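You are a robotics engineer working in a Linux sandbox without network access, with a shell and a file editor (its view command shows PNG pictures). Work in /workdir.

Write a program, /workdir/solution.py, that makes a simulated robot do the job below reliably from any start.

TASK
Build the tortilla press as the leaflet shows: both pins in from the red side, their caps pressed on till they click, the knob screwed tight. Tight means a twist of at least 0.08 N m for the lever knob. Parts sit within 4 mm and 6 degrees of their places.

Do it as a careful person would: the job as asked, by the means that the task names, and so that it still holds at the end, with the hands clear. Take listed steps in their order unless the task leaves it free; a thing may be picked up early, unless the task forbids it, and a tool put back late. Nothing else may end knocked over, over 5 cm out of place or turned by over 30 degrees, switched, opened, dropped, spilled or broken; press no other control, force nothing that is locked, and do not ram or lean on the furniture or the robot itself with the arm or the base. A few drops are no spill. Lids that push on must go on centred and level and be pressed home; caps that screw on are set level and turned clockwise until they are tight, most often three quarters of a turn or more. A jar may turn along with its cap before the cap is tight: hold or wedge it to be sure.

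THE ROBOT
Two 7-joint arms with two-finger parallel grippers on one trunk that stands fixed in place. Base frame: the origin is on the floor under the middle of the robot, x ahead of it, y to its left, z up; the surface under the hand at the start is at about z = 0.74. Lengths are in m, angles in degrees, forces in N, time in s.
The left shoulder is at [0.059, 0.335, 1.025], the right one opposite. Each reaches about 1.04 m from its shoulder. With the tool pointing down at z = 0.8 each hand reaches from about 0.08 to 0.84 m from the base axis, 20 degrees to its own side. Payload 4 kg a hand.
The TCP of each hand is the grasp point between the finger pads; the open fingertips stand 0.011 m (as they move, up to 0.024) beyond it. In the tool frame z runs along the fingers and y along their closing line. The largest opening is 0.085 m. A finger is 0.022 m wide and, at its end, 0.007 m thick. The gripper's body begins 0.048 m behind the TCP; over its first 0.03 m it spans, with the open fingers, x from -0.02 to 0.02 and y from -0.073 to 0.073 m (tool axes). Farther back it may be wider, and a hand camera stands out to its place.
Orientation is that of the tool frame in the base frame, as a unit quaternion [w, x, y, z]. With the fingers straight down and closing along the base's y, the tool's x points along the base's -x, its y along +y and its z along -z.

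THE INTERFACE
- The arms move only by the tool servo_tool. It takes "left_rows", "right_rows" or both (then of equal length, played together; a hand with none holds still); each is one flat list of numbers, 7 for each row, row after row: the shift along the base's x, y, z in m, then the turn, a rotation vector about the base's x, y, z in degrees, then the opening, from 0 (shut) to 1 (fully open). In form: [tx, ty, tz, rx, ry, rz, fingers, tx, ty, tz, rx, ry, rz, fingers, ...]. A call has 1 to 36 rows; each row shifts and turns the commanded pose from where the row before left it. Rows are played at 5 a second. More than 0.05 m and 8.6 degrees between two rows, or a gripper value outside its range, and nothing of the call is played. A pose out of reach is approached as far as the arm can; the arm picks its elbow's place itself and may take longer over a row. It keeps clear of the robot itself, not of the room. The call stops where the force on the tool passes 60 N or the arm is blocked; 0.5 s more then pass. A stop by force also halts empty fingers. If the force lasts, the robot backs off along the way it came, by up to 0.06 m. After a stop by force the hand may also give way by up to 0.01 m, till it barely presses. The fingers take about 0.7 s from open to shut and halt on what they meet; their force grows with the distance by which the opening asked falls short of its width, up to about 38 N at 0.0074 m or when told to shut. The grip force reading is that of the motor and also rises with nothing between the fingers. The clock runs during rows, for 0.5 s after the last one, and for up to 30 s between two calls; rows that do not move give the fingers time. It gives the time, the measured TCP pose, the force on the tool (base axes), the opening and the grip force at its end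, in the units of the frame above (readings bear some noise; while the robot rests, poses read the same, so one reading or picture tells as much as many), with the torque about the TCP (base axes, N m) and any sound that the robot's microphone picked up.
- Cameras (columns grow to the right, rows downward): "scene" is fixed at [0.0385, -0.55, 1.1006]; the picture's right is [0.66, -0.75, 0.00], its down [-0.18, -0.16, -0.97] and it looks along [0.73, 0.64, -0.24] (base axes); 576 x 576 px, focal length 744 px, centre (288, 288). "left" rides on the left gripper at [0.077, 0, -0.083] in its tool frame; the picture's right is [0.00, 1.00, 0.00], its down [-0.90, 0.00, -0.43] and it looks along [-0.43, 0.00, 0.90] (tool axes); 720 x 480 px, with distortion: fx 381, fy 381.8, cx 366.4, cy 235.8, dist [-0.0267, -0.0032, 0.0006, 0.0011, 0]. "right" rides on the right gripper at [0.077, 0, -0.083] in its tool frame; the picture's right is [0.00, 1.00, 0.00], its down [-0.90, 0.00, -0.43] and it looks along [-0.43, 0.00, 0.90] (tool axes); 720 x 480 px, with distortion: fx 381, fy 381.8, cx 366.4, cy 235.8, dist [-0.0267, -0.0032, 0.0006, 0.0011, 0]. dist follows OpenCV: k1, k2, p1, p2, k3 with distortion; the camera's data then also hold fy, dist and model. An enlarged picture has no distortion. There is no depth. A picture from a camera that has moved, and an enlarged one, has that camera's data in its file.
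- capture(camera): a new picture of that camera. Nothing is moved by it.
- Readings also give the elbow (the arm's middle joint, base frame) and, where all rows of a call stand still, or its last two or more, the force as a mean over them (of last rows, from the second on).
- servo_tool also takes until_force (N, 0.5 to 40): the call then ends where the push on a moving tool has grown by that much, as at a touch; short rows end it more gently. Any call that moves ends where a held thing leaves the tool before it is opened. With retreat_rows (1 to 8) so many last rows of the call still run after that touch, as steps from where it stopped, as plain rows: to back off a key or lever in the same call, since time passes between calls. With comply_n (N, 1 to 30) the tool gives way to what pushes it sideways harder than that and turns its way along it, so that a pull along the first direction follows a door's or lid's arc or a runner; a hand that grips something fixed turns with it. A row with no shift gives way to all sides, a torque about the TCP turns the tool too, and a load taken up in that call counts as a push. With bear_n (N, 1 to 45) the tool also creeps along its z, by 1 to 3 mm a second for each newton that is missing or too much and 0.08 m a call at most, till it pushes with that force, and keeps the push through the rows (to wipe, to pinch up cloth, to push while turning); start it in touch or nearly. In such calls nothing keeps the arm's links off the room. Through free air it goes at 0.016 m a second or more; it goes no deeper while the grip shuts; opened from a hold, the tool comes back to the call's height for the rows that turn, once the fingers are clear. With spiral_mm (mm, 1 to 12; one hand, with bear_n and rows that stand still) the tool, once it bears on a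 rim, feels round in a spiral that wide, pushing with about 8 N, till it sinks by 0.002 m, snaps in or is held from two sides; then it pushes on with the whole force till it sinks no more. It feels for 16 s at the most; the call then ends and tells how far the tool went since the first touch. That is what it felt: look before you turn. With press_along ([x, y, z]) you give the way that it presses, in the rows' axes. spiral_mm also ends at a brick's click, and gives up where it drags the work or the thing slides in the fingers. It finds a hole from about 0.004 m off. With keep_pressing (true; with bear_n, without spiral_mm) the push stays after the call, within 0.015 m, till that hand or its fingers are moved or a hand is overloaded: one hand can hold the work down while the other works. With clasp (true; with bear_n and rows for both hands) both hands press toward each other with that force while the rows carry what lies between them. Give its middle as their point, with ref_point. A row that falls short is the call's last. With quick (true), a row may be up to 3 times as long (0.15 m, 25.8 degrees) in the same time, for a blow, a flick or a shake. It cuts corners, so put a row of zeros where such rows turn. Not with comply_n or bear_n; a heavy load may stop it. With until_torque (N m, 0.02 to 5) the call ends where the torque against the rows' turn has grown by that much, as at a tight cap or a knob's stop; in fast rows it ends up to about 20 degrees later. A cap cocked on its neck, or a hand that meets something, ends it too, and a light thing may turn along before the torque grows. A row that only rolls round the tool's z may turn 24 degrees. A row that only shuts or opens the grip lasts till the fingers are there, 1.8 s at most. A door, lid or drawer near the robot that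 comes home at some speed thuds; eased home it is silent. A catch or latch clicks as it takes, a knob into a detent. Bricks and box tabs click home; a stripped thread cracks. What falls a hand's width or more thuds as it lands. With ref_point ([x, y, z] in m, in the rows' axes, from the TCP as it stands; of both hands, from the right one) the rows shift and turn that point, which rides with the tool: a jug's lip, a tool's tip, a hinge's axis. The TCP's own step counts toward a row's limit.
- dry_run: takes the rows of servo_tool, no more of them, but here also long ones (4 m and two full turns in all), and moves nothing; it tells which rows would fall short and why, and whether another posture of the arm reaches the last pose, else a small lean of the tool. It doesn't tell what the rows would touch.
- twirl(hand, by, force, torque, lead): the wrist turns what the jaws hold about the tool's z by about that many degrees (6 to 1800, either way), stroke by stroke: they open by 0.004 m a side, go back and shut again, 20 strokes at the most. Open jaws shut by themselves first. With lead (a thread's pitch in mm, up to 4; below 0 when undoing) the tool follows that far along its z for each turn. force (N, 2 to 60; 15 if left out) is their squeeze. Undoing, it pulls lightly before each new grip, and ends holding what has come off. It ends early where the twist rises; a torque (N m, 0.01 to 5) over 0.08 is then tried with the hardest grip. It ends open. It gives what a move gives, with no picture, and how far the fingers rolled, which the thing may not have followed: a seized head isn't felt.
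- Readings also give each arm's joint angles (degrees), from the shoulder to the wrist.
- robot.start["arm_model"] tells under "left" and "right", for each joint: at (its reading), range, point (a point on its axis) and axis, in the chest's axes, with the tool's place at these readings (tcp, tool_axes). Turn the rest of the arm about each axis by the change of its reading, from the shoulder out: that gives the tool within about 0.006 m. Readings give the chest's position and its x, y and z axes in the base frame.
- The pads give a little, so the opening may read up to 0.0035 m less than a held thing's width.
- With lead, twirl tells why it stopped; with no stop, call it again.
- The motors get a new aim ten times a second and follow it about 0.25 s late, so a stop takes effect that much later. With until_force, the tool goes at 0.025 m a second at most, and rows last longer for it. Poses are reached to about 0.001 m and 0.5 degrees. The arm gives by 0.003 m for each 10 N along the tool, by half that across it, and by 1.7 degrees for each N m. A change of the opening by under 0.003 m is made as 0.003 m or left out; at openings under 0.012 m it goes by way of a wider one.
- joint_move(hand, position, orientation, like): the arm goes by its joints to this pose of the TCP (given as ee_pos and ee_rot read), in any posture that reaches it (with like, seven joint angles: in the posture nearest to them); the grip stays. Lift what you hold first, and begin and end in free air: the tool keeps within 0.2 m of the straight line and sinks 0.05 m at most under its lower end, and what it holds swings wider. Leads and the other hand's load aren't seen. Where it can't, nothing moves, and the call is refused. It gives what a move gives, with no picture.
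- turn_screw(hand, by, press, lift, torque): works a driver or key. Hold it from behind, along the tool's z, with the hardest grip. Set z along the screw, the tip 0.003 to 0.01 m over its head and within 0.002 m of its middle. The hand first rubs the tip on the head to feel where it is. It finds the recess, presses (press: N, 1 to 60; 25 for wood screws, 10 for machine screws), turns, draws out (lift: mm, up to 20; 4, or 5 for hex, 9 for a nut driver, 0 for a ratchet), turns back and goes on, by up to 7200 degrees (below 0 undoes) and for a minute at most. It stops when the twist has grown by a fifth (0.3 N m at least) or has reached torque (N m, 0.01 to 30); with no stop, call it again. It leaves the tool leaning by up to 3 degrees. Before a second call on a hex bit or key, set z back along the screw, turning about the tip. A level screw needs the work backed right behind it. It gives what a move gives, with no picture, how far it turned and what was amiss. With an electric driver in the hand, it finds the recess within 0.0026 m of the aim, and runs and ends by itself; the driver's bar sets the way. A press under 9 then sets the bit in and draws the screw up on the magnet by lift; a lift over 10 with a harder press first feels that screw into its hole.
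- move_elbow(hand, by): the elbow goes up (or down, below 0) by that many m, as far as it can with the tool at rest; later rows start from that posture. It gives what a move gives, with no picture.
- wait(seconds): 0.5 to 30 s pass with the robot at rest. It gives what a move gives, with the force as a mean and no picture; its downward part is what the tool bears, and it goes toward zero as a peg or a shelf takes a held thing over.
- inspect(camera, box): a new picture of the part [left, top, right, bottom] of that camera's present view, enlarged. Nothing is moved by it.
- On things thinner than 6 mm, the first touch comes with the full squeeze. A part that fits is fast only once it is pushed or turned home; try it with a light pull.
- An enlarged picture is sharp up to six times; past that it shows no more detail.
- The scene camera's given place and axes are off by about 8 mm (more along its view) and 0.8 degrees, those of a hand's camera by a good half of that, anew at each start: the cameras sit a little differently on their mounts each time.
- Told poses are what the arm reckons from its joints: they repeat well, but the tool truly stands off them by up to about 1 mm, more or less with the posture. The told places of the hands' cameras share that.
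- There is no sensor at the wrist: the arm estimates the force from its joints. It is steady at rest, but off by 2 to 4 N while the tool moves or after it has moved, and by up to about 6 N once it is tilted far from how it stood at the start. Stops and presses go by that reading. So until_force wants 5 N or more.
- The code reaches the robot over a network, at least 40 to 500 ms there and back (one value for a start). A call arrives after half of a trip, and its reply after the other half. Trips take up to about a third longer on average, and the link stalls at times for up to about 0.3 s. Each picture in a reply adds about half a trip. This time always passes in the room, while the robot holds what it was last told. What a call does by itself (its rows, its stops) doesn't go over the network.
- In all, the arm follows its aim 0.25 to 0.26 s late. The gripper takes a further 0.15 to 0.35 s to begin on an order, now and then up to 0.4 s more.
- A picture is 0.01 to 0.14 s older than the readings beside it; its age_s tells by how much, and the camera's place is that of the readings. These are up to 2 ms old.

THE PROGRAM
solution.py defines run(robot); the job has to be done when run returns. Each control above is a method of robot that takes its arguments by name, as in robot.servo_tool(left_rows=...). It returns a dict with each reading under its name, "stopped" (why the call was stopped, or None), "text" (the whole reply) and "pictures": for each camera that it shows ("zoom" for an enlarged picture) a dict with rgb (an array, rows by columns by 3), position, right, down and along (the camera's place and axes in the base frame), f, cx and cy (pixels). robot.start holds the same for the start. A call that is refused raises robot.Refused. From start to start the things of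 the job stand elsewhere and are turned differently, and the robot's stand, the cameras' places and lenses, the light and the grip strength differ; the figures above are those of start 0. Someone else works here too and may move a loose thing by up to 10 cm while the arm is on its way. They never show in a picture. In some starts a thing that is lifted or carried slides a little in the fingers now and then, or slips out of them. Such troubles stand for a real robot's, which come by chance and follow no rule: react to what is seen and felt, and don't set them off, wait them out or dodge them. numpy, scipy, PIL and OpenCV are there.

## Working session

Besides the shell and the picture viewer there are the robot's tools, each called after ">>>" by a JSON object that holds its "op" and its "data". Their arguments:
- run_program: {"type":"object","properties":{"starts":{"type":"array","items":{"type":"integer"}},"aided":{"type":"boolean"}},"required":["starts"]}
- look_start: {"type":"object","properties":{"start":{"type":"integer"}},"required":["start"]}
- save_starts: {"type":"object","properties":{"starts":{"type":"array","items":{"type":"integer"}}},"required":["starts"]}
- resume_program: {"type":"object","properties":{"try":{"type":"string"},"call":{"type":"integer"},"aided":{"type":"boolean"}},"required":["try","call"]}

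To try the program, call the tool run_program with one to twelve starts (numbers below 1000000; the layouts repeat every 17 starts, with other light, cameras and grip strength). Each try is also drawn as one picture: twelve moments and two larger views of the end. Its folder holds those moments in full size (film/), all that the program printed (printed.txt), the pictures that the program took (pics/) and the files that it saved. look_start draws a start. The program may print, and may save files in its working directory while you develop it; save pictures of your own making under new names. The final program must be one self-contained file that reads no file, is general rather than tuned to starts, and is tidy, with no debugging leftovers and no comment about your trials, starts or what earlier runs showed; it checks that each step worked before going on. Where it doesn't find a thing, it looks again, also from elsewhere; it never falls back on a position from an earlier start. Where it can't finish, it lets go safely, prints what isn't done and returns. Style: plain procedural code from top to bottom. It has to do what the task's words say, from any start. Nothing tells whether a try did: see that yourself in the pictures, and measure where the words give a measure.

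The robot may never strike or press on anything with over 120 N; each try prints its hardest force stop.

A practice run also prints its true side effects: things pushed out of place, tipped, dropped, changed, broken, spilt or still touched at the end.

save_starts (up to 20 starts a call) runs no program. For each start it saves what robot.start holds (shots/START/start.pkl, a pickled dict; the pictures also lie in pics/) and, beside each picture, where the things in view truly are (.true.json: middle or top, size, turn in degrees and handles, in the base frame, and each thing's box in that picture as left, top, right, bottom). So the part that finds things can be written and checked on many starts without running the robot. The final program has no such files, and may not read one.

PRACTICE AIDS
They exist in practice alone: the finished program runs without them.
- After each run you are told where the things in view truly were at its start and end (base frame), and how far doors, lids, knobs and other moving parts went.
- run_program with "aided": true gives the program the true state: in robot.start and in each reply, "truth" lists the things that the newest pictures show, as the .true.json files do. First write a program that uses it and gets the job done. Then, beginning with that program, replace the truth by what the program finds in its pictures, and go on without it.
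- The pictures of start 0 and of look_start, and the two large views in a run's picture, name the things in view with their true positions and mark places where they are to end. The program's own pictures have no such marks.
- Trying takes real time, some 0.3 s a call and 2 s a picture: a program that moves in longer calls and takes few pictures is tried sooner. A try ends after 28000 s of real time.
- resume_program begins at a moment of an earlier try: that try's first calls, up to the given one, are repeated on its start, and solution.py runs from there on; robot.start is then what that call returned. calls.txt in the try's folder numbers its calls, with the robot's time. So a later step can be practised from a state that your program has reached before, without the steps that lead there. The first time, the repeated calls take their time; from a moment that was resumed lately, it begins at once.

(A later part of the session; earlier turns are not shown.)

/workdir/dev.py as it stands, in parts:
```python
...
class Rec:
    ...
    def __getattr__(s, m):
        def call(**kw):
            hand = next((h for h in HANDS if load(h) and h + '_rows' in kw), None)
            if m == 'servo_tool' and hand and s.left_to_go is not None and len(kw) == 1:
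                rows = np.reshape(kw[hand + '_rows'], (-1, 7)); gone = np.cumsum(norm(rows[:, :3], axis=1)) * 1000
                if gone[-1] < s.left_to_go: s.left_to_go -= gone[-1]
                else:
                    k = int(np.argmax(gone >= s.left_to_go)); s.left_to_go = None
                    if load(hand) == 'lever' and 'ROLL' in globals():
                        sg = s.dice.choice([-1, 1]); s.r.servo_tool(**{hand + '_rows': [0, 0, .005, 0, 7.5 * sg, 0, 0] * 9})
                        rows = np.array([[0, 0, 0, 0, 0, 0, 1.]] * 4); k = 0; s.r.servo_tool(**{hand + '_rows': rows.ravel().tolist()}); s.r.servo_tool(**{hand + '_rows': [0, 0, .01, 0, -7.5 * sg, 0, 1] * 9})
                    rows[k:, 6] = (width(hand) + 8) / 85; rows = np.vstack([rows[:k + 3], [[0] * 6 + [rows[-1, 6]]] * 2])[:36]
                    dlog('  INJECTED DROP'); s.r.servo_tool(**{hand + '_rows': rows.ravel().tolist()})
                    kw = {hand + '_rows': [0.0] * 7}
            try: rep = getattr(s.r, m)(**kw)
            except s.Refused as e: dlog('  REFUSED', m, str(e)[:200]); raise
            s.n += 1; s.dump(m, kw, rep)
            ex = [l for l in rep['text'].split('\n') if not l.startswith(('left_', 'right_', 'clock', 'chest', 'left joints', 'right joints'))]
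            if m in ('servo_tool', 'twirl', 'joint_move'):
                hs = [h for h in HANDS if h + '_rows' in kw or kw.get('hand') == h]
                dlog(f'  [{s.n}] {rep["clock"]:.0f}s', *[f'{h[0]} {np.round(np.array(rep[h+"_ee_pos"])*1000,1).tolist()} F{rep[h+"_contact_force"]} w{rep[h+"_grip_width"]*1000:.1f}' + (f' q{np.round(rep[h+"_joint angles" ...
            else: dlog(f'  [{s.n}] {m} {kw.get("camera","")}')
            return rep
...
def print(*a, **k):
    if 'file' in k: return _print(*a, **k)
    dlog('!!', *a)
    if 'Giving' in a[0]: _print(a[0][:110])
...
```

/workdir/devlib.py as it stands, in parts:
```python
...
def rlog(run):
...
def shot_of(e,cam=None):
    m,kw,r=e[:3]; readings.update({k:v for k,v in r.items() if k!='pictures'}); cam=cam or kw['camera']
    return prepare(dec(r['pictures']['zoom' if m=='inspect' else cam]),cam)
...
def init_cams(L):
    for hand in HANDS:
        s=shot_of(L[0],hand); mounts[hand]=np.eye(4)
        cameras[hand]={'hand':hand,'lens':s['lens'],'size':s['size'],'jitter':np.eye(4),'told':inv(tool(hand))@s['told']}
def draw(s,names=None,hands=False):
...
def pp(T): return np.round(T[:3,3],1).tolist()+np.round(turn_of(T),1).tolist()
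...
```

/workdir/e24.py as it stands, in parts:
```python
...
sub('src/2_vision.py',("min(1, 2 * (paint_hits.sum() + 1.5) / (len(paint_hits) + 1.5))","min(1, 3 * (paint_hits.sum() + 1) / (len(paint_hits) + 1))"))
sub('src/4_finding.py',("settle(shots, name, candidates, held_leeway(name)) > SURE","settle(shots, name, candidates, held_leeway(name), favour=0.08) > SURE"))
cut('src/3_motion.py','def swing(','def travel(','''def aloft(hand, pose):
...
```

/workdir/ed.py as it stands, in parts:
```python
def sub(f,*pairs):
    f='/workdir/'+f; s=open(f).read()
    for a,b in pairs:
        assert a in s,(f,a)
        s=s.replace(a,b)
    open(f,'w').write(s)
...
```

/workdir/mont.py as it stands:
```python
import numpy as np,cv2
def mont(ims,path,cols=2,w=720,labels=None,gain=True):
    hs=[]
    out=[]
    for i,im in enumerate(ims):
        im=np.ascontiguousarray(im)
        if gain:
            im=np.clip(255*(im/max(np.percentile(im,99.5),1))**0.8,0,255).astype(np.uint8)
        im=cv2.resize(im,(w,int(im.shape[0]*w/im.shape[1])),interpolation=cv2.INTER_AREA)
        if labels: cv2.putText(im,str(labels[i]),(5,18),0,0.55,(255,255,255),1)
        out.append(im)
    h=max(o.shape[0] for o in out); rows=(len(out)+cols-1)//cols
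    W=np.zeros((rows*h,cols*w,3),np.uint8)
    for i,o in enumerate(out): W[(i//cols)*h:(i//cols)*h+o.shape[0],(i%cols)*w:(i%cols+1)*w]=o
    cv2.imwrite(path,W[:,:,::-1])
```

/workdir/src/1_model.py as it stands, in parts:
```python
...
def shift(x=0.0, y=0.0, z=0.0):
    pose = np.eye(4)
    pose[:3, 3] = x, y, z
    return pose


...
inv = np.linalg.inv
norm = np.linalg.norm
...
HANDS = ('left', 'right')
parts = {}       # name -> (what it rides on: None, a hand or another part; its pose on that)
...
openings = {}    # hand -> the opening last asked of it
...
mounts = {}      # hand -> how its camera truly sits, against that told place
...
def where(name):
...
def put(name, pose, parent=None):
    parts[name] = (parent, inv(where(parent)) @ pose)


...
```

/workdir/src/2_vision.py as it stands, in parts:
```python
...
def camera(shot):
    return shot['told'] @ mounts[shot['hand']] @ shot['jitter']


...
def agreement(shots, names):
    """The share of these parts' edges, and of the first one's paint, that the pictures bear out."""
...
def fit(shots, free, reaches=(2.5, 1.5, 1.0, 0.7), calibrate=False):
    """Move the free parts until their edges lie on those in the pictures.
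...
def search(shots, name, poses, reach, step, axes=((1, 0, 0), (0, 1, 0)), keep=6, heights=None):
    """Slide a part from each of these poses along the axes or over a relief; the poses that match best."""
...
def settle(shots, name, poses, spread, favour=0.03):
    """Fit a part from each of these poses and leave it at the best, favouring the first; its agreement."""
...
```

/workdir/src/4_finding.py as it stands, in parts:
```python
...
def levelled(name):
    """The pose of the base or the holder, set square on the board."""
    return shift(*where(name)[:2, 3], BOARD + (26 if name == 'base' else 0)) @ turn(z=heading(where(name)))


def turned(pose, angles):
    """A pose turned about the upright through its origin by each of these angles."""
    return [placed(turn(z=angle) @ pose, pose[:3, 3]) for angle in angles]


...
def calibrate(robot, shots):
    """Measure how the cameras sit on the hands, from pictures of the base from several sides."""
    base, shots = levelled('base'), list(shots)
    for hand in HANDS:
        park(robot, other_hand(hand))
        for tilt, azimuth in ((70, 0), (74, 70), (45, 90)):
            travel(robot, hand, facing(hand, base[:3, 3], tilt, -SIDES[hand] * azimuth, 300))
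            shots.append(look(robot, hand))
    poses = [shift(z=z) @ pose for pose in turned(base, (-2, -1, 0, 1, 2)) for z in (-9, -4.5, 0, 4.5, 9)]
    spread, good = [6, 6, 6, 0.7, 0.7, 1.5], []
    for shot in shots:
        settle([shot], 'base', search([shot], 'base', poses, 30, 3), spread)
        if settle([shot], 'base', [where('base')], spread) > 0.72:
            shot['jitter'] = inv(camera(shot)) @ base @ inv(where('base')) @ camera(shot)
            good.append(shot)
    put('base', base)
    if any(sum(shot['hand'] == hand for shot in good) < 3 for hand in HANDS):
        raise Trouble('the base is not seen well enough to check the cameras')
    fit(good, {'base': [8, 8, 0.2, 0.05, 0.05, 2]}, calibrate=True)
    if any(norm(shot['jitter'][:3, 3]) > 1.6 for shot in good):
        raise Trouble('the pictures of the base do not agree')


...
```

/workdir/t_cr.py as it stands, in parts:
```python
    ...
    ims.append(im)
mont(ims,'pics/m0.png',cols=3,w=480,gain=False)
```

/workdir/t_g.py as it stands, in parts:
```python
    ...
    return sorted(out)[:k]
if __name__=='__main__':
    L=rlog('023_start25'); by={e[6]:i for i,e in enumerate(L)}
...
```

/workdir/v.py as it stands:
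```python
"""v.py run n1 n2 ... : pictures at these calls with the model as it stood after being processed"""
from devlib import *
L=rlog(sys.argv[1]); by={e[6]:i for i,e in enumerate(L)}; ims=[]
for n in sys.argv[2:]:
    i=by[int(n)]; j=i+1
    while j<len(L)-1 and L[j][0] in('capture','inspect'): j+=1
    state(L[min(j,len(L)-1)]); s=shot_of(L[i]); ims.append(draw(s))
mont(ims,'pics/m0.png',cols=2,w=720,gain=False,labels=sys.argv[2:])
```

```bash
cd /workdir && cat > t_cal2.py <<'E'
from devlib import *
def solve(shots,base,limit=None):
    poses = [shift(z=z) @ pose for pose in turned(base, (-2, -1, 0, 1, 2)) for z in (-9, -4.5, 0, 4.5, 9)]
    spread, good, sc = [6, 6, 6, 0.7, 0.7, 1.5], [], []
    for shot in shots:
        settle([shot], 'base', search([shot], 'base', poses, 30, 3), spread)
        s=settle([shot], 'base', [where('base')], spread); sc.append(round(s,2))
        if s > 0.72:
            shot['jitter'] = inv(camera(shot)) @ base @ inv(where('base')) @ camera(shot)
            good.append(shot)
    put('base', base)
    fit(good, {'base': [8, 8, 0.2, 0.05, 0.05, 2]}, calibrate=True)
    return sc,good
if __name__=='__main__':
  for r in sys.argv[1:]:
    L=rlog(r); parts.clear(); init_cams(L); openings.update(left=85,right=85)
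    caps=[e for e in L if e[0]=='capture']
    base=caps[2][3]['base'][1]; put('base',base); base=levelled('base'); put('board',base@shift(z=-26))
    shots=[shot_of(e) for e in caps[:8]]
    sc,good=solve(shots,base)
    print(r,sc,pp(where('base')),{h[0]:pp(mounts[h]) for h in HANDS},'\n  jit',np.round([norm(s['jitter'][:3,3]) for s in good],1).tolist(),'agree',[round(agreement([s],['base']),2) for s in good])
    if len(sys.argv)==2:
        for s in good: print(s['hand'],pp(s['jitter']))
        mont([draw(s,['base']) for s in good],'pics/m0.png',cols=3,w=600,gain=False)
E
python t_cal2.py 029_start48
```

```text
029_start48 [0.95, 0.9, 0.83, 0.91, 0.91, 0.82, 0.86, 0.82] [711.1, 69.0, 774.0, -0.0, 0.0, -0.4] {'l': [-7.6, 1.5, -2.7, 0.2, 0.4, 0.2], 'r': [-1.8, 2.8, 8.9, 0.1, -0.4, -0.3]} 
  jit [0.5, 0.7, 0.5, 0.9, 0.6, 1.9, 1.6, 0.3] agree [0.94, 0.9, 0.83, 0.91, 0.91, 0.82, 0.73, 0.84]
left [0.5, 0.1, -0.3, 0.0, 0.1, 0.0]
right [0.6, 0.2, 0.4, -0.1, 0.1, 0.0]
left [0.3, 0.2, -0.4, 0.0, 0.0, -0.1]
left [-0.3, -0.1, 0.8, -0.1, -0.0, 0.0]
left [-0.5, -0.1, -0.2, 0.0, -0.1, 0.0]
right [-1.1, 1.5, 0.1, -0.2, -0.2, -0.1]
right [0.3, -1.5, -0.4, 0.3, 0.0, 0.0]
right [0.2, -0.3, 0.1, 0.0, 0.0, 0.0]
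```

View /workdir/pics/m0.png

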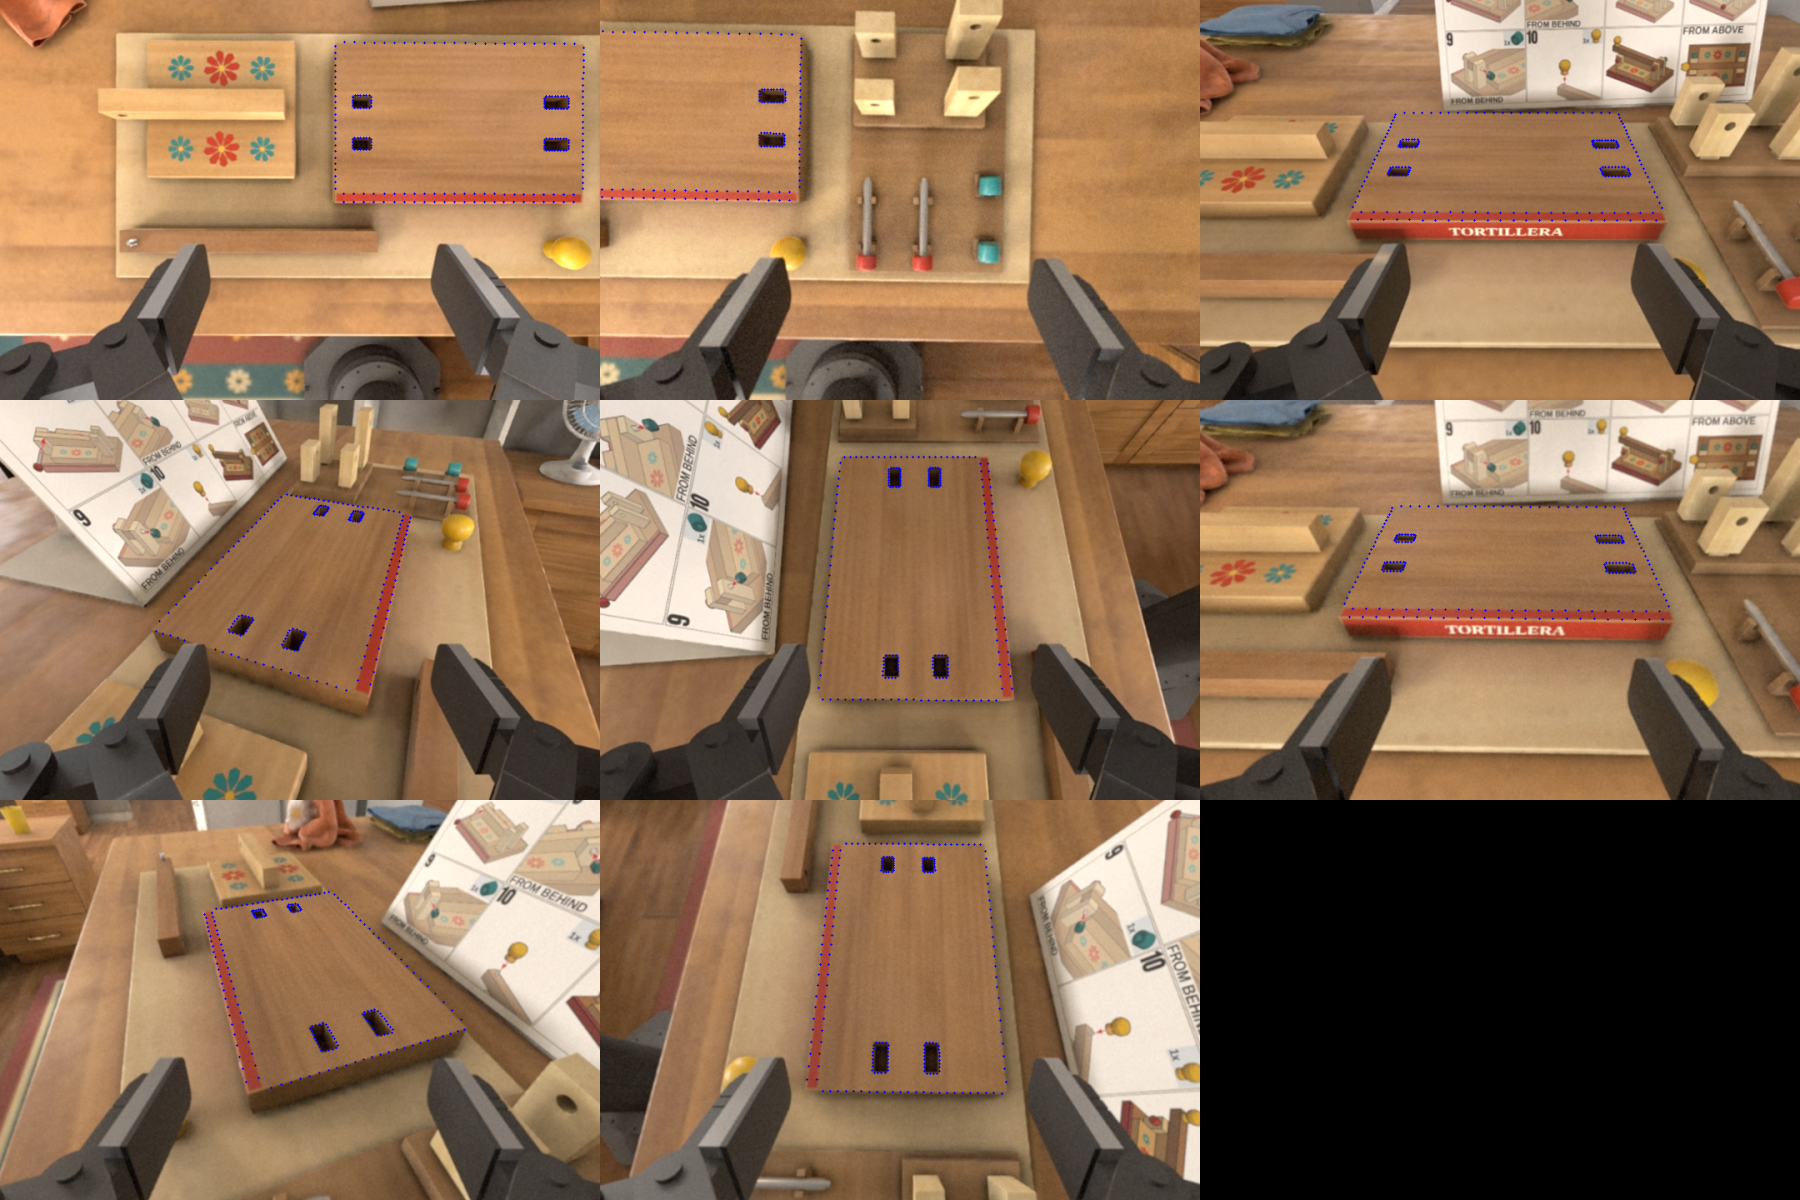

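```bash
cd /workdir && (python t_cal2.py $(ls runs | grep '^029' | head -12) > a.txt &  python t_cal2.py $(ls runs | grep '^025') > b.txt; wait); paste - - < a.txt | sed 's/\[0\.[0-9]*, 0[^]]*\] \[/[/' | cut -c1-210;  paste - - < b.txt | sed 's/\[0\.[0-9]*, 0[^]]*\] \[/[/' | cut -c1-210
```

```text
029_start43 [711.0, 70.2, 774.0, 0.0, 0.0, -0.1] {'l': [0.6, 0.7, 0.0, 0.1, 0.1, 0.2], 'r': [1.0, -3.1, -8.9, -0.1, -0.3, -0.1]} 	  jit [0.3, 0.2, 0.2, 0.1, 0.3, 0.5, 0.2, 0.2] agree [0.86, 0.96, 0.94, 0.92, 0.
029_start44 [713.2, 53.8, 774.0, -0.0, 0.0, -0.6] {'l': [0.4, -3.0, -3.7, 0.1, 0.2, 0.2], 'r': [-1.3, -5.3, 10.1, 0.3, -0.2, 0.4]} 	  jit [0.4, 0.3, 0.2, 0.1, 0.2, 0.2, 0.3, 0.3] agree [0.91, 0.91, 0.98, 0.96, 
029_start45 [710.1, 70.4, 774.0, 0.0, 0.0, -0.1] {'l': [1.4, 1.8, -0.4, -0.1, 0.1, 0.2], 'r': [-1.6, 1.3, 4.1, -0.4, -0.1, -0.2]} 	  jit [0.2, 0.4, 0.4, 0.4, 0.2, 0.2, 0.2, 0.3] agree [0.83, 0.93, 0.9, 0.89, 0.
029_start46 [711.0, 69.3, 773.9, 0.0, 0.0, -0.1] {'l': [-2.7, -4.7, -5.8, 0.5, -0.2, -0.4], 'r': [3.4, 1.5, -0.2, -0.2, 0.5, 0.4]} 	  jit [0.4, 0.3, 0.4, 0.5, 0.2, 0.5, 0.1, 0.3] agree [0.92, 0.96, 0.92, 0.92, 
029_start47 [710.3, 70.5, 774.0, 0.0, 0.0, -0.1] {'l': [-3.1, -1.0, -3.2, 0.4, -0.0, 0.1], 'r': [4.8, 3.4, 3.9, -0.2, -0.3, -0.2]} 	  jit [0.4, 0.3, 0.2, 0.4, 0.3, 0.3, 0.3, 0.3] agree [0.95, 0.97, 0.88, 0.88, 
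029_start48 [711.1, 69.0, 774.0, -0.0, 0.0, -0.4] {'l': [-7.6, 1.5, -2.7, 0.2, 0.4, 0.2], 'r': [-1.8, 2.8, 8.9, 0.1, -0.4, -0.3]} 	  jit [0.5, 0.7, 0.5, 0.9, 0.6, 1.9, 1.6, 0.3] agree [0.94, 0.9, 0.83, 0.91, 0.
029_start49 [711.6, 70.0, 773.9, 0.0, 0.0, -0.0] {'l': [-3.3, -2.5, -9.5, 0.1, -0.2, 0.5], 'r': [-3.5, 0.8, -1.7, -0.2, -0.1, -0.5]} 	  jit [0.4, 0.2, 0.3, 0.6, 0.7, 0.4, 0.4, 0.3] agree [0.91, 0.9, 0.94, 0.94,
029_start50 [718.5, 59.1, 774.0, 0.0, 0.0, -1.9] {'l': [-2.8, -0.8, -11.7, 0.0, 0.2, -0.3], 'r': [-0.1, 3.5, -3.5, 0.4, -0.1, -0.2]} 	  jit [0.2, 0.3, 0.3, 0.2, 0.2, 0.1, 0.1, 0.2] agree [0.91, 0.97, 0.86, 0.9,
029_start51 [712.3, 69.8, 774.0, 0.0, 0.0, 0.7] {'l': [1.1, -7.5, 7.5, -0.3, 0.1, -0.3], 'r': [-6.1, -0.1, 6.9, -0.6, 0.1, 0.0]} 	  jit [0.3, 0.2, 0.2, 0.4, 0.1, 0.1, 0.3, 0.2] agree [0.87, 0.87, 0.91, 0.89, 0.
029_start52 [709.8, 69.1, 774.0, -0.0, 0.0, -0.2] {'l': [5.9, -4.8, -2.4, -0.3, 0.4, -0.2], 'r': [3.1, 0.6, -4.1, -0.3, 0.1, 0.3]} 	  jit [0.1, 0.4, 0.3, 0.4, 0.2, 0.4, 0.2, 0.2] agree [0.94, 0.97, 0.93, 0.94, 
029_start53 [710.7, 69.2, 773.9, -0.0, 0.0, -0.1] {'l': [1.5, -1.8, -2.6, -0.6, 0.2, 0.1], 'r': [-0.5, -2.1, 5.3, 0.3, -0.1, -0.3]} 	  jit [0.6, 0.3, 0.2, 0.7, 0.3, 0.2, 0.4, 0.4] agree [0.93, 0.95, 0.96, 0.98,
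029_start54 [708.3, 62.4, 773.9, 0.0, 0.0, -0.1] {'l': [-2.4, -1.4, -5.0, -0.4, 0.4, 0.0], 'r': [3.7, -4.8, 4.8, -0.1, 0.3, 0.1]} 	  jit [0.8, 0.3, 0.7, 0.4, 0.6, 0.3, 0.4, 0.3] agree [0.87, 0.97, 0.97, 0.94, 0
025_start31 [709.7, 68.8, 774.0, 0.0, 0.0, -0.2] {'l': [3.7, 1.2, 0.1, 0.2, 0.2, -0.5], 'r': [5.2, 0.9, 11.5, -0.1, 0.2, 0.2]} 	  jit [0.5, 0.4, 0.6, 0.7, 0.2, 0.5, 0.4, 0.2] agree [0.91, 0.95, 0.87, 0.93, 0.83
025_start32 [710.2, 71.1, 774.0, 0.0, 0.0, -0.1] {'l': [-3.1, -6.3, -1.9, 0.1, 0.5, -0.0], 'r': [-5.1, -6.3, -6.6, 0.6, 0.3, -0.1]} 	  jit [0.4, 0.1, 0.2, 0.2, 0.2, 0.3, 0.3, 0.3] agree [0.88, 0.94, 0.92, 0.89,
025_start33 [719.5, 59.8, 774.0, 0.0, 0.0, -1.9] {'l': [1.9, -5.9, -0.4, -0.1, -0.2, 0.4], 'r': [-1.9, 1.2, -1.4, -0.4, -0.3, -0.1]} 	  jit [0.5, 0.3, 0.7, 0.8, 0.4, 0.4, 0.4, 0.3] agree [0.88, 0.97, 0.87, 0.88
025_start34 [711.7, 70.1, 773.9, 0.0, 0.0, 0.7] {'l': [-2.9, 0.3, 0.6, 0.1, 0.6, -0.2], 'r': [0.4, 0.0, -6.9, 0.1, 0.2, -0.3]} 	  jit [0.4, 0.1, 0.3, 0.6, 0.5, 0.2, 0.3, 0.1] agree [0.94, 0.97, 0.98, 0.96, 0.95
025_start35 [711.3, 70.6, 774.0, 0.0, -0.0, 0.0] {'l': [3.3, -1.2, 10.6, -0.4, 0.4, -0.4], 'r': [1.7, -0.6, 6.4, -0.0, 0.5, 0.1]} 	  jit [0.2, 0.4, 0.3, 0.4, 0.2, 0.7, 0.3, 0.5] agree [0.92, 0.97, 0.94, 0.87, 0
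025_start36 [711.3, 70.2, 773.9, 0.0, 0.0, -0.1] {'l': [3.4, -4.6, -1.4, 0.0, 0.2, 0.2], 'r': [-2.0, -4.9, -10.4, -0.7, -0.3, 0.1]} 	  jit [0.4, 0.4, 0.4, 0.6, 0.4, 0.2, 0.4, 0.2] agree [0.91, 0.87, 0.96, 0.95,
025_start37 [707.9, 62.3, 773.9, 0.0, 0.0, 0.0] {'l': [0.8, -1.9, -6.4, -0.2, 0.2, -0.0], 'r': [1.4, -3.0, 1.0, -0.3, 0.5, -0.5]} 	  jit [0.4, 0.2, 0.2, 0.3, 0.3, 0.4, 0.3, 0.1] agree [0.89, 0.94, 0.93, 0.95, 0
025_start38 [710.1, 69.8, 774.0, 0.0, 0.0, -0.1] {'l': [-0.9, 1.3, 1.0, 0.5, -0.1, 0.0], 'r': [-1.7, 1.1, 1.5, -0.0, -0.4, 0.1]} 	  jit [0.5, 0.4, 0.4, 0.2, 0.2, 0.4, 0.3, 0.1] agree [0.88, 0.97, 0.95, 0.92, 0.
025_start39 [712.3, 34.8, 774.0, -0.0, 0.0, 0.0] {'l': [-3.0, -2.4, -4.1, -0.1, -0.4, -0.0], 'r': [-4.3, 4.7, 4.4, 0.1, 0.2, 0.2]} 	  jit [0.2, 0.3, 0.3, 0.2, 0.2, 0.2, 0.2, 0.1] agree [0.98, 0.96, 0.89, 0.93, 
025_start40 [710.4, 69.5, 774.0, 0.0, 0.0, 0.0] {'l': [0.1, 0.2, 4.1, 0.3, 0.4, -0.1], 'r': [0.4, 1.3, -3.4, -0.4, -0.1, -0.1]} 	  jit [0.5, 0.4, 0.2, 0.2, 0.1, 0.3, 0.3, 0.4] agree [0.96, 0.94, 0.88, 0.95, 0.8
025_start41 [709.7, 70.8, 774.0, 0.0, 0.0, -0.2] {'l': [2.8, 1.1, -0.9, -0.1, -0.0, 0.1], 'r': [5.6, -3.3, 2.6, -0.0, 0.3, -0.2]} 	  jit [0.3, 0.4, 0.3, 0.3, 0.2, 0.4, 0.4, 0.3] agree [0.75, 0.86, 0.87, 0.87, 0
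025_start42 [711.5, 47.9, 774.0, -0.0, 0.0, 0.1] {'l': [2.5, -2.9, 1.1, -0.3, 0.0, 0.2], 'r': [-4.6, 1.2, 3.0, 0.2, 0.5, 0.3]} 	  jit [0.5, 0.3, 0.2, 0.1, 0.2, 0.5, 0.3, 0.2] agree [0.97, 0.97, 0.94, 0.92, 0.9,
```

```bash
cd /workdir && cat > t_cal3.py <<'E'
from t_cal2 import *
r=sys.argv[1]
L=rlog(r); caps=[e for e in L if e[0]=='capture']
for k in (0.98,0.99,1.0,1.01,1.02):
    parts.clear(); init_cams(L); openings.update(left=85,right=85)
    base=caps[2][3]['base'][1]; put('base',base); base=levelled('base'); put('board',base@shift(z=-26))
    shots=[shot_of(e) for e in caps[:8]]
    for s in shots: s['lens']=s['lens']@np.diag([k,k,1])
    sc,good=solve(shots,base)
    print(k,pp(where('base')),{h[0]:pp(mounts[h]) for h in HANDS},'jit',np.round([norm(s['jitter'][:3,3]) for s in good],1).tolist(),np.round([agreement([s],['base']) for s in good],2).tolist())
for e in caps[:8]:
    h=e[1]['camera']; print(h,e[2][h+'_joint angles'],e[2]['pictures'][h].get('age_s'),e[2]['pictures'][h]['f'])
E
python t_cal3.py 029_start48; sed -n 1,32p runs/029_start48/dev.txt | cut -c1-150
```

```text
0.98 [711.0, 68.9, 774.0, -0.0, 0.0, -0.4] {'l': [-7.0, 0.8, 2.8, 0.1, 0.3, 0.2], 'r': [-2.4, 2.9, 14.3, 0.0, -0.2, -0.3]} jit [0.5, 0.8, 0.5, 0.7, 0.5, 1.7, 1.5, 0.4] [0.94, 0.89, 0.82, 0.9, 0.91, 0.78, 0.72, 0.84]
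0.99 [711.1, 69.0, 774.0, -0.0, 0.0, -0.4] {'l': [-7.3, 1.1, 0.1, 0.2, 0.3, 0.2], 'r': [-2.1, 2.8, 11.6, 0.0, -0.3, -0.3]} jit [0.5, 0.7, 0.5, 0.8, 0.5, 1.8, 1.5, 0.4] [0.94, 0.89, 0.83, 0.9, 0.91, 0.81, 0.74, 0.84]
1.0 [711.1, 69.0, 774.0, -0.0, 0.0, -0.4] {'l': [-7.6, 1.5, -2.7, 0.2, 0.4, 0.2], 'r': [-1.8, 2.8, 8.9, 0.1, -0.4, -0.3]} jit [0.5, 0.7, 0.5, 0.9, 0.6, 1.9, 1.6, 0.3] [0.94, 0.9, 0.83, 0.91, 0.91, 0.82, 0.73, 0.84]
1.01 [711.2, 69.0, 774.0, -0.0, 0.0, -0.4] {'l': [-7.9, 1.8, -5.4, 0.3, 0.4, 0.2], 'r': [-1.6, 3.0, 6.1, 0.1, -0.4, -0.3]} jit [0.6, 0.7, 0.5, 0.9, 0.6, 1.9, 1.6, 0.3] [0.94, 0.89, 0.83, 0.91, 0.91, 0.84, 0.74, 0.82]
1.02 [711.2, 69.0, 774.0, -0.0, 0.0, -0.4] {'l': [-8.3, 2.2, -8.1, 0.4, 0.5, 0.2], 'r': [-1.5, 3.1, 3.4, 0.2, -0.4, -0.3]} jit [0.6, 0.7, 0.5, 0.9, 0.7, 1.9, 1.7, 0.3] [0.94, 0.89, 0.83, 0.9, 0.9, 0.84, 0.73, 0.83]
left [12.7, 21.8, -2.8, 97.4, 12.3, 37.1, -23.5] 0.104 381.0
right [10.4, 25.5, -17.0, 93.1, 26.3, 42.1, -40.6] 0.099 381.0
left [62.4, 52.5, 7.9, 130.3, -55.6, -66.3, -5.8] 0.099 381.0
left [-55.9, 91.9, -73.8, 87.2, 6.5, 36.7, 95.8] 0.104 381.0
left [-26.3, 72.0, -69.0, 48.4, 18.8, 74.9, 79.0] 0.111 381.0
right [64.3, 54.7, -2.0, 108.9, -71.8, -65.6, 17.0] 0.082 381.0
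right [-44.2, 92.0, -73.3, 94.8, 4.4, 17.6, 94.2] 0.096 381.0
right [-15.3, 71.8, -69.2, 49.6, 21.2, 66.8, 69.9] 0.106 381.0
  [1] 4s l [480.4, 300.4, 1030.2] F[0.5, -0.1, 0.0] w85.1 q[-15, 19, -26, 89, 8, 74, 68] r [479.8, -299.6, 1030.7] F[-1.9, 1.4, 0.5] w85.1 q[-28, 22, 
  [2] 7s l [606.4, 219.4, 981.9] F[2.1, 0.9, 0.0] w85.1 q[13, 22, -3, 97, 12, 37, -24] r [607.4, -159.7, 981.0] F[0.0, -0.9, -1.5] w85.1 q[10, 26, -17
  [3] capture left
  [4] capture right
    settle base 0.95 at [712.1, 64.5, 768.7, 0.0, 0.1, -0.2]
  [5] 14s r [419.6, -500.1, 999.8] F[-0.8, 0.6, -1.8] w85.1 q[-49, 1, -9, 123, -33, 36, 64]
  [6] 16s l [606.4, 219.4, 999.9] F[2.0, 0.5, 0.5] w85.1
  [7] 22s l [526.4, 64.5, 1000.2] F[-0.3, 0.5, 1.5] w85.1 q[65, 28, 12, 130, -65, -54, 19]
  [8] 24s l [526.6, 64.5, 861.8] F[0.6, 1.4, 2.6] w85.1
  [9] capture left
  [10] 27s l [526.3, 64.3, 1000.4] F[0.9, 1.0, 1.6] w85.1
  [11] 34s l [646.5, 244.4, 999.9] F[1.4, 0.8, 2.1] w85.1 q[-57, 76, -80, 88, 0, 40, 85]
  [12] 37s l [647.2, 244.5, 849.3] F[1.8, 3.0, 0.8] w85.1
  [13] capture left
  [14] 40s l [647.2, 244.3, 999.9] F[1.8, 1.9, 2.3] w85.1
  [15] 43s l [711.8, 195.3, 1000.7] F[0.7, 1.8, 0.6] w85.1 q[-24, 68, -69, 41, 16, 83, 77]
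  [16] 45s l [712.8, 195.5, 931.8] F[0.4, 1.8, 0.6] w85.1
  [17] capture left
  [18] 48s l [712.6, 195.4, 1000.0] F[1.2, 1.9, 1.0] w85.1
  [19] 53s l [419.8, 500.3, 1000.4] F[1.1, 0.0, 0.8] w85.1 q[-53, 1, -13, 123, -32, 36, 63]
  [20] 54s l [420.2, 499.9, 1000.3] F[1.1, 0.0, 0.8] w85.1
  [21] 56s r [419.9, -499.8, 999.9] F[-0.8, 0.7, -0.8] w85.1
  [22] 63s r [527.8, 65.1, 1000.1] F[-2.7, 1.3, -0.9] w85.1 q[63, 37, -4, 108, -82, -62, 38]
  [23] 65s r [528.1, 64.2, 861.9] F[-3.0, 2.4, -1.1] w85.1
  [24] capture right
  [25] 68s r [527.7, 64.0, 999.6] F[-3.1, 2.7, -1.8] w85.1
  [26] 75s r [647.2, -114.1, 999.9] F[0.3, -2.1, -2.9] w85.1 q[-45, 74, -78, 95, -4, 23, 84]
  [27] 77s r [647.1, -113.9, 849.2] F[0.9, -1.5, -3.5] w85.1
  [28] capture right
  [29] 80s r [647.1, -114.4, 1001.1] F[-0.7, -2.4, -4.2] w85.1
  [30] 84s r [712.5, -65.1, 1000.5] F[0.2, -1.6, -0.8] w85.1 q[-13, 67, -69, 43, 18, 74, 68]
  [31] 86s r [711.8, -65.1, 931.5] F[-1.5, -0.3, -2.4] w85.1
```

```bash
cd /workdir && python - <<'E'
from ed import *
sub('src/4_finding.py',("norm(shot['jitter'][:3, 3]) > 1.6","norm(shot['jitter'][:3, 3]) > 4"))
E
sh build.sh dev.py; awk '/== mount lever/{f=1} f{print; n++} n>72{exit}' runs/029_start50/dev.txt | cut -c1-150
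```

```text
== mount lever after call 250
    plan lever left 22 pick [604.6, 232.0, 778.1] z [-0.01 -0.42 -0.91] to PLACE z [-0.01 -0.42 -0.91]
  [251] 490s l [419.9, 499.7, 999.9] F[-0.8, 0.6, 0.3] w33.9
  [252] 494s l [605.1, 232.1, 1000.1] F[0.1, -0.2, -0.9] w33.9 q[-33, 53, -72, 68, 27, 78, 65]
  [253] 496s l [604.0, 231.7, 827.7] F[0.6, 1.3, -1.0] w33.9
  [254] capture left
    settle lever 0.88 at [598.7, 264.5, 747.8, 0.0, 0.0, -1.9]
  [255] 497s l [597.0, 222.6, 816.3] F[0.8, -0.3, -0.7] w33.9
  [256] 500s l [596.9, 222.5, 777.2] F[1.4, 0.5, -0.6] w33.9
    feel left 0.9
  [257] capture left
    settle lever 0.72 at [598.6, 264.9, 747.6, 0.0, 0.0, -2.0]
  [258] 502s l [596.9, 223.7, 777.6] F[0.9, 1.6, 0.4] w33.9
  [259] 503s l [596.9, 223.4, 777.6] F[0.7, 0.5, -0.5] w21.9
  [260] 504s l [596.7, 224.1, 801.2] F[1.2, -0.5, -2.0] w21.9
  [261] 510s l [717.2, 34.2, 899.7] F[0.3, -0.7, -1.1] w21.9 q[1, 70, -61, 36, 33, 78, 63]
  [262] 512s r [614.9, -29.8, 908.5] F[0.8, -0.3, 1.7] w85.2
  [263] capture right
    settle base 0.83 at [718.7, 59.2, 773.8, -0.0, -0.0, -1.8]
    settle base 0.83 at [718.7, 59.2, 773.8, -0.0, -0.0, -1.9]
  [264] capture left
  [265] capture right
    settle base 0.83 at [718.6, 59.3, 773.9, -0.0, -0.0, -1.8]
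    settle base 0.83 at [718.7, 59.2, 773.8, -0.0, -0.0, -1.9]
    settle lever 0.44 inhand [0.2, -0.6, 0.0, -0.1, 0.2, 0.2]
  [266] 517s r [614.4, -29.5, 1000.9] F[2.1, -0.3, 1.4] w85.2
  [267] 521s r [584.4, 12.4, 1000.3] F[1.4, 0.0, 2.5] w85.2 q[52, 33, 16, 128, -13, -53, -4]
  [268] 523s r [584.7, 12.2, 909.0] F[1.4, 0.4, 3.3] w85.2
  [269] capture right
    settle base 0.85 at [718.6, 59.7, 773.7, -0.1, 0.0, -1.8]
    settle base 0.85 at [718.6, 59.7, 773.6, -0.0, 0.0, -1.9]
  [270] capture left
  [271] inspect right
    settle base 0.88 at [718.8, 59.7, 773.6, -0.1, 0.0, -1.8]
    settle lever 0.51 inhand [0.1, -0.4, -0.1, 0.0, 0.2, 0.1]
  [272] 528s r [584.6, 11.9, 1000.6] F[1.2, 0.3, 2.6] w85.2
  [273] 534s r [643.6, -89.5, 1000.8] F[1.9, 1.6, 1.9] w85.2 q[-43, 73, -80, 102, 7, 10, 71]
  [274] 535s r [641.8, -88.6, 931.5] F[2.1, 0.5, 2.2] w85.2
  [275] capture right
    settle base 0.79 at [718.7, 59.1, 774.0, -0.0, 0.0, -1.8]
    settle base 0.8 at [718.7, 59.0, 774.0, -0.0, 0.0, -1.8]
  [276] capture left
  [277] inspect right
    settle base 0.79 at [718.8, 59.1, 774.0, -0.0, 0.0, -1.8]
    settle base 0.79 at [718.8, 59.1, 774.0, -0.0, 0.0, -1.8]
    settle lever 0.44 inhand [0.1, -0.1, 0.4, -0.2, 0.2, 0.1]
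  [278] 541s r [641.3, -88.6, 1000.0] F[1.2, 1.4, 1.0] w85.2
  [279] 545s r [614.4, -30.3, 1000.3] F[2.1, 0.3, 1.8] w85.2 q[-15, 42, -41, 122, 24, -41, 15]
  [280] 547s r [614.4, -29.3, 908.6] F[1.8, 1.2, 3.1] w85.2
  [281] capture right
    settle base 0.83 at [718.3, 59.2, 774.1, -0.0, -0.0, -1.8]
    settle base 0.83 at [718.3, 59.2, 774.0, -0.0, -0.0, -1.9]
  [282] capture left
  [283] capture right
    settle base 0.83 at [718.2, 59.3, 774.1, -0.0, -0.0, -1.8]
    settle base 0.83 at [718.2, 59.3, 774.0, -0.0, -0.0, -1.9]
    settle lever 0.44 inhand [0.1, 1.8, -0.2, -0.0, 0.1, 0.2]
!! Starting afresh, as the lever is not seen against the press.
  [284] 555s l [730.0, 270.5, 808.5] F[0.4, 0.7, -2.2] w21.9 q[-26, 62, -47, 75, 35, 40, 26]
  [285] capture left
    settle lever 0.87 inhand [0.1, -21.3, -4.1, -2.6, 0.0, 0.0]
  [286] 558s l [716.5, 283.8, 797.1] F[-1.4, 1.0, -1.6] w21.9
  [287] 559s l [716.7, 284.0, 781.4] F[-0.4, 1.1, -0.7] w21.9
    feel left 1.2
  [288] 560s l [716.5, 283.6, 780.3] F[0.7, 0.9, -1.2] w33.9
  [289] 562s l [716.0, 283.1, 825.9] F[0.6, 1.5, -2.3] w33.9
  [290] 563s r [614.1, -28.9, 939.2] F[1.6, 0.6, 1.7] w85.2
  [291] 565s r [614.3, -28.9, 1000.3] F[1.1, 0.7, 2.3] w85.2
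  [292] 570s r [420.1, -499.7, 1000.4] F[1.9, 1.7, -0.6] w85.2 q[-63, 2, -24, 123, -31, 36, 62]
  [293] 571s r [420.3, -499.6, 1000.3] F[1.9, 1.7, -0.5] w85.2
  [294] 573s l [715.9, 282.5, 999.9] F[1.7, 1.5, -1.0] w85.2
  [295] 577s l [615.8, 299.2, 1000.3] F[-0.8, 0.0, -0.8] w85.2 q[-12, 20, -21, 101, 20, 32, -20]
  [296] 579s l [616.5, 298.1, 955.0] F[-0.2, 0.2, -0.2] w85.2
```

>>> {"op": "run_program", "data": {"starts": [48]}}

```text
start 48: the program ran to its end; ended at 1049 s after 358 calls; force stops 0; side effects: none; picture: runs/030_start48/film.png
truly, at the start (base frame, m): press base middle [0.71, 0.07, 0.761], turned -90.0 degrees; short press post middle [0.78, -0.13, 0.785], turned -90.0 degrees; short press post middle [0.725, -0.13, 0.785], turned -90.0 degrees; tall press post middle [0.78, -0.21, 0.8], turned -90.0 degrees; tall press post middle [0.725, -0.21, 0.8], turned -90.0 degrees; press plate middle [0.725, 0.326, 0.772], turned -90.0 degrees; press lever middle [0.59, 0.282, 0.766], turned -90.0 degrees; hinge pin middle [0.61, -0.121, 0.77], turned -90.0 degrees; hinge pin middle [0.61, -0.176, 0.77], turned -90.0 degrees; pin cap middle [0.649, -0.241, 0.768], turned -90.0 degrees; pin cap middle [0.584, -0.241, 0.768], turned -90.0 degrees; lever knob middle [0.58, -0.045, 0.766], turned -90.0 degrees; press kit board middle [0.68, 0.07, 0.744], turned -90.0 degrees; parts holder middle [0.68, -0.18, 0.76], turned -90.0 degrees
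truly, at the end (base frame, m): press base middle [0.71, 0.07, 0.761], turned -90.0 degrees; short press post middle [0.731, 0.168, 0.789], turned -90.0 degrees; short press post middle [0.689, 0.168, 0.789], turned -89.0 degrees; tall press post middle [0.731, -0.028, 0.804], turned -89.0 degrees; tall press post middle [0.689, -0.028, 0.804], turned -89.0 degrees; press plate middle [0.71, 0.091, 0.798], turned -90.0 degrees; press lever middle [0.59, 0.282, 0.766], turned -90.0 degrees; hinge pin middle [0.598, -0.02, 0.769], turned 68.0 degrees; hinge pin middle [0.61, -0.175, 0.77], turned -90.0 degrees; pin cap middle [0.649, -0.238, 0.768], turned -90.0 degrees; pin cap middle [0.584, -0.24, 0.768], turned -90.0 degrees; lever knob middle [0.58, -0.045, 0.766], turned -90.0 degrees
Giving up, as the pin 1 is not found again. Not done: pin 1, cap 1, lever, pin 2, cap 2, knob.
```

```bash
cd /workdir && grep -n "^!!\|== mount" runs/030_start48/dev.txt | cut -c1-140; awk '/== mount pin 1/{f=1} f{print; n++} n>95{exit}' runs/030_start48/dev.txt | cut -c1-150
```

```text
54:== mount short post 1 after call 32
100:== mount short post 2 after call 57
140:== mount tall post 1 after call 79
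185:== mount tall post 2 after call 103
226:== mount plate after call 125
276:== mount pin 1 after call 155
296:!! Starting afresh, as the pin 1 slipped out of the right hand.
455:!! Trying again, as the pin 1 is not found again.
614:!! Giving up, as the pin 1 is not found again. Not done: pin 1, cap 1, lever, pin 2, cap 2, knob.
== mount pin 1 after call 155
    plan pin 1 right 20 pick [558.5, -118.5, 787.6] z [ 0.42 -0.   -0.91] to PLACE z [ 0.42 -0.   -0.91]
  [156] 332s r [625.0, -31.6, 1000.9] F[-0.9, -2.5, -4.4] w31.5
  [157] 337s r [558.5, -118.3, 1000.2] F[0.5, 1.0, -1.0] w31.5 q[31, 20, 1, 97, 18, 43, -41]
  [158] 339s r [558.0, -118.5, 837.7] F[-1.5, 1.4, -1.7] w31.5
  [159] capture right
    settle holder 0.81 at [680.1, -178.6, 747.9, 0.0, -0.0, -0.2]
    settle holder 0.82 at [680.2, -178.5, 747.9, 0.0, -0.0, -0.1]
    settle pin 1 0.77 at [579.4, -119.1, 770.0, 0.3, 89.8, -0.3]
  [160] 342s r [557.7, -119.2, 825.3] F[1.1, 1.1, -0.1] w31.5
  [161] 344s r [557.3, -119.3, 786.3] F[0.9, 1.6, -0.6] w31.5
    feel left 1.0
  [162] capture right
    settle holder 0.84 at [680.0, -178.5, 748.0, -0.0, -0.0, -0.1]
    settle holder 0.84 at [680.0, -178.6, 748.0, -0.0, -0.0, -0.1]
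    settle pin 1 0.81 at [579.5, -119.0, 770.2, 0.1, 89.7, -0.1]
  [163] 347s r [557.6, -119.4, 786.8] F[0.9, 1.8, -0.4] w31.5
  [164] 349s r [557.5, -119.5, 786.9] F[0.9, 1.7, -0.1] w19.9
  [165] 350s r [557.5, -119.3, 811.0] F[-0.9, 2.1, -1.9] w19.9
  [166] 353s r [560.5, 1.3, 835.1] F[-1.2, -0.6, -1.1] w0.0 q[49, 41, 11, 95, 20, 27, -58] stopped in row 10 (right hand): the held thing left the too
!! Starting afresh, as the pin 1 slipped out of the right hand.
  [167] 355s l [709.7, 79.4, 898.8] F[0.4, 1.1, -0.2] w34.3
  [168] 356s r [560.0, 1.0, 865.2] F[-1.7, 1.9, -1.7] w0.0
  [169] 362s r [420.0, -500.3, 1000.5] F[-2.4, 0.8, -2.3] w0.0 q[-1, 0, 39, 124, -33, 37, 64]
  [170] 364s l [677.9, 92.7, 1000.5] F[1.8, 0.9, 0.3] w85.1
  [171] 371s l [527.3, 1.3, 999.8] F[1.8, 0.6, 1.9] w85.1 q[58, 24, 17, 93, 20, 43, -56]
  [172] 373s l [526.9, 1.7, 955.2] F[1.6, 0.5, 1.4] w85.1
  [173] capture left
  [174] 375s l [527.3, 1.9, 1000.6] F[0.8, -0.2, 0.9] w85.1
  [175] 383s l [555.6, 158.5, 999.7] F[1.4, 1.2, 1.6] w85.1 q[-55, 59, -80, 108, 6, 25, 67]
  [176] 385s l [554.9, 158.3, 887.1] F[0.7, 1.0, 4.3] w85.1
  [177] capture left
  [178] 388s l [554.0, 158.0, 1000.4] F[0.7, 1.6, 1.7] w85.1
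  [179] 392s l [420.0, 500.7, 1000.6] F[1.0, -0.4, 0.5] w85.1 q[-53, 1, -13, 123, -32, 36, 63]
  [180] 394s l [419.8, 499.6, 999.2] F[1.7, 0.2, 1.2] w85.1
  [181] 396s r [419.9, -500.5, 1000.5] F[-1.9, 1.0, -0.9] w85.1
  [182] 401s r [498.0, -134.6, 1000.7] F[-0.5, 0.4, -3.7] w85.1 q[-42, 30, -50, 138, 54, -36, -4]
  [183] 404s r [499.1, -135.1, 868.1] F[-0.4, 0.2, -4.6] w85.1
  [184] capture right
    settle base 0.86 at [712.8, 69.6, 773.7, 0.0, 0.0, -0.3]
    settle base 0.87 at [712.8, 69.5, 773.7, 0.0, 0.1, -0.3]
    settle holder 0.81 at [681.5, -178.3, 747.7, 0.0, 0.0, 0.0]
    settle holder 0.81 at [681.4, -178.3, 747.8, 0.0, 0.1, 0.0]
    settle pin 1 0.03 at [581.0, 1.0, 818.5, 0.0, 88.2, -0.3]
    hunt pin 1 60 0 0 cpu 35
    hunt pin 1 60 12 4 cpu 36
    settle pin 1 0.76 at [572.1, -17.7, 758.3, -2.5, 73.9, -13.2]
  [185] 412s r [499.6, -135.1, 999.8] F[-3.0, 0.0, -4.5] w85.1
  [186] 417s r [517.0, -20.5, 999.9] F[0.9, -0.2, -1.5] w85.1 q[61, 22, 21, 97, 19, 41, -54]
  [187] 419s r [516.5, -20.6, 953.5] F[-1.9, 0.7, -2.7] w85.1
  [188] inspect right
  [189] 422s r [516.2, -21.0, 1000.0] F[0.0, -0.2, -2.3] w85.1
  [190] 430s r [544.7, -176.2, 999.9] F[-0.6, -1.6, -4.4] w85.1 q[-58, 58, -79, 109, 0, 26, 73]
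  [191] 432s r [544.0, -176.9, 885.5] F[-0.1, -2.1, -2.7] w85.1
  [192] inspect right
  [193] 435s r [543.7, -177.6, 1000.2] F[-2.5, -0.4, -3.5] w85.1
  [194] 442s r [420.5, -499.7, 1000.4] F[0.3, 1.3, -3.1] w85.1 q[-53, 1, -14, 123, -32, 36, 62]
  [195] 444s r [419.4, -500.1, 999.0] F[-0.3, 0.6, -2.4] w85.1
  [196] 446s l [420.0, 499.3, 999.4] F[0.6, 0.0, 1.4] w85.1
  [197] 452s l [486.0, 116.5, 1000.4] F[2.5, 1.6, 3.5] w85.1 q[-40, 28, -51, 140, 46, -36, 1]
  [198] 455s l [486.1, 116.5, 867.1] F[1.2, 0.9, 3.0] w85.1
  [199] inspect left
    settle pin 1 0.61 at [569.9, -15.9, 756.8, -2.4, 74.2, -13.3]
    hunt pin 1 18 0 0 cpu 38
    settle pin 1 0.62 at [569.8, -16.4, 755.4, -2.9, 75.0, -12.8]
    hunt pin 1 18 20 4 cpu 39
    settle pin 1 0.67 at [569.6, -19.8, 758.2, 3.6, 73.6, -5.6]
    settle pin 1 0.43 at [568.5, -19.9, 768.8, 4.9, 94.4, -4.5]
    confirm pin 1 False at [569.6, -19.8, 758.2, 3.6, 73.6, -5.6] zaxis [ 0.95 -0.1   0.28]
    hunt pin 1 60 25 3 cpu 41
    hunt pin 1 180 0 0 cpu 45
    hunt pin 1 180 12 7 cpu 50
    hunt pin 1 180 25 3 cpu 54
  [200] 475s l [486.3, 116.7, 999.8] F[2.1, 2.6, 2.5] w85.1
  [201] 480s l [595.1, 69.4, 999.5] F[1.5, 1.1, 1.5] w85.1 q[43, 25, 13, 91, 16, 40, -42]
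  [202] 482s l [596.2, 69.0, 955.1] F[1.9, 0.7, 1.9] w85.1
  [203] capture left
  [204] 485s l [596.3, 68.8, 1000.6] F[1.0, -0.7, 3.5] w85.1
  [205] 493s l [623.2, 226.8, 1000.2] F[1.5, 1.9, 2.5] w85.1 q[-54, 64, -77, 92, 6, 40, 72]
  [206] 496s l [623.8, 226.3, 886.7] F[1.3, 1.8, 1.6] w85.1
  [207] capture left
  [208] 498s l [624.5, 226.5, 1000.2] F[2.2, 1.0, 2.5] w85.1
  [209] 502s l [420.1, 500.0, 1000.2] F[1.1, -1.0, 2.5] w85.1 q[-51, 1, -12, 123, -32, 36, 63]
  [210] 504s l [420.2, 499.9, 1000.3] F[1.0, -0.4, 1.2] w85.1
  [211] 506s r [419.3, -500.1, 999.0] F[-1.4, -1.9, -2.2] w85.1
  [212] 511s r [566.9, -66.9, 999.8] F[-1.5, -2.5, -2.8] w85.1 q[-24, 34, -44, 126, 41, -30, 0]
  [213] 513s r [566.5, -67.2, 868.8] F[-1.8, 0.2, -3.3] w85.1
  [214] capture right
    settle base 0.89 at [712.4, 70.4, 773.6, 0.0, 0.1, -0.3]
    settle holder 0.78 at [680.8, -177.1, 747.9, -0.0, 0.0, 0.0]
    settle holder 0.81 at [681.0, -177.5, 747.7, -0.0, 0.0, 0.1]
    settle pin 1 0.23 at [580.8, -0.4, 815.4, -1.9, 87.2, 1.6]
    hunt pin 1 60 0 0 cpu 57
    hunt pin 1 60 12 0 cpu 58
    hunt pin 1 60 25 0 cpu 59
    hunt pin 1 180 0 4 cpu 63
```

```bash
cd /workdir && python v.py 030_start48 173 184 188 192 199 177
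```

```text
(no output)
```

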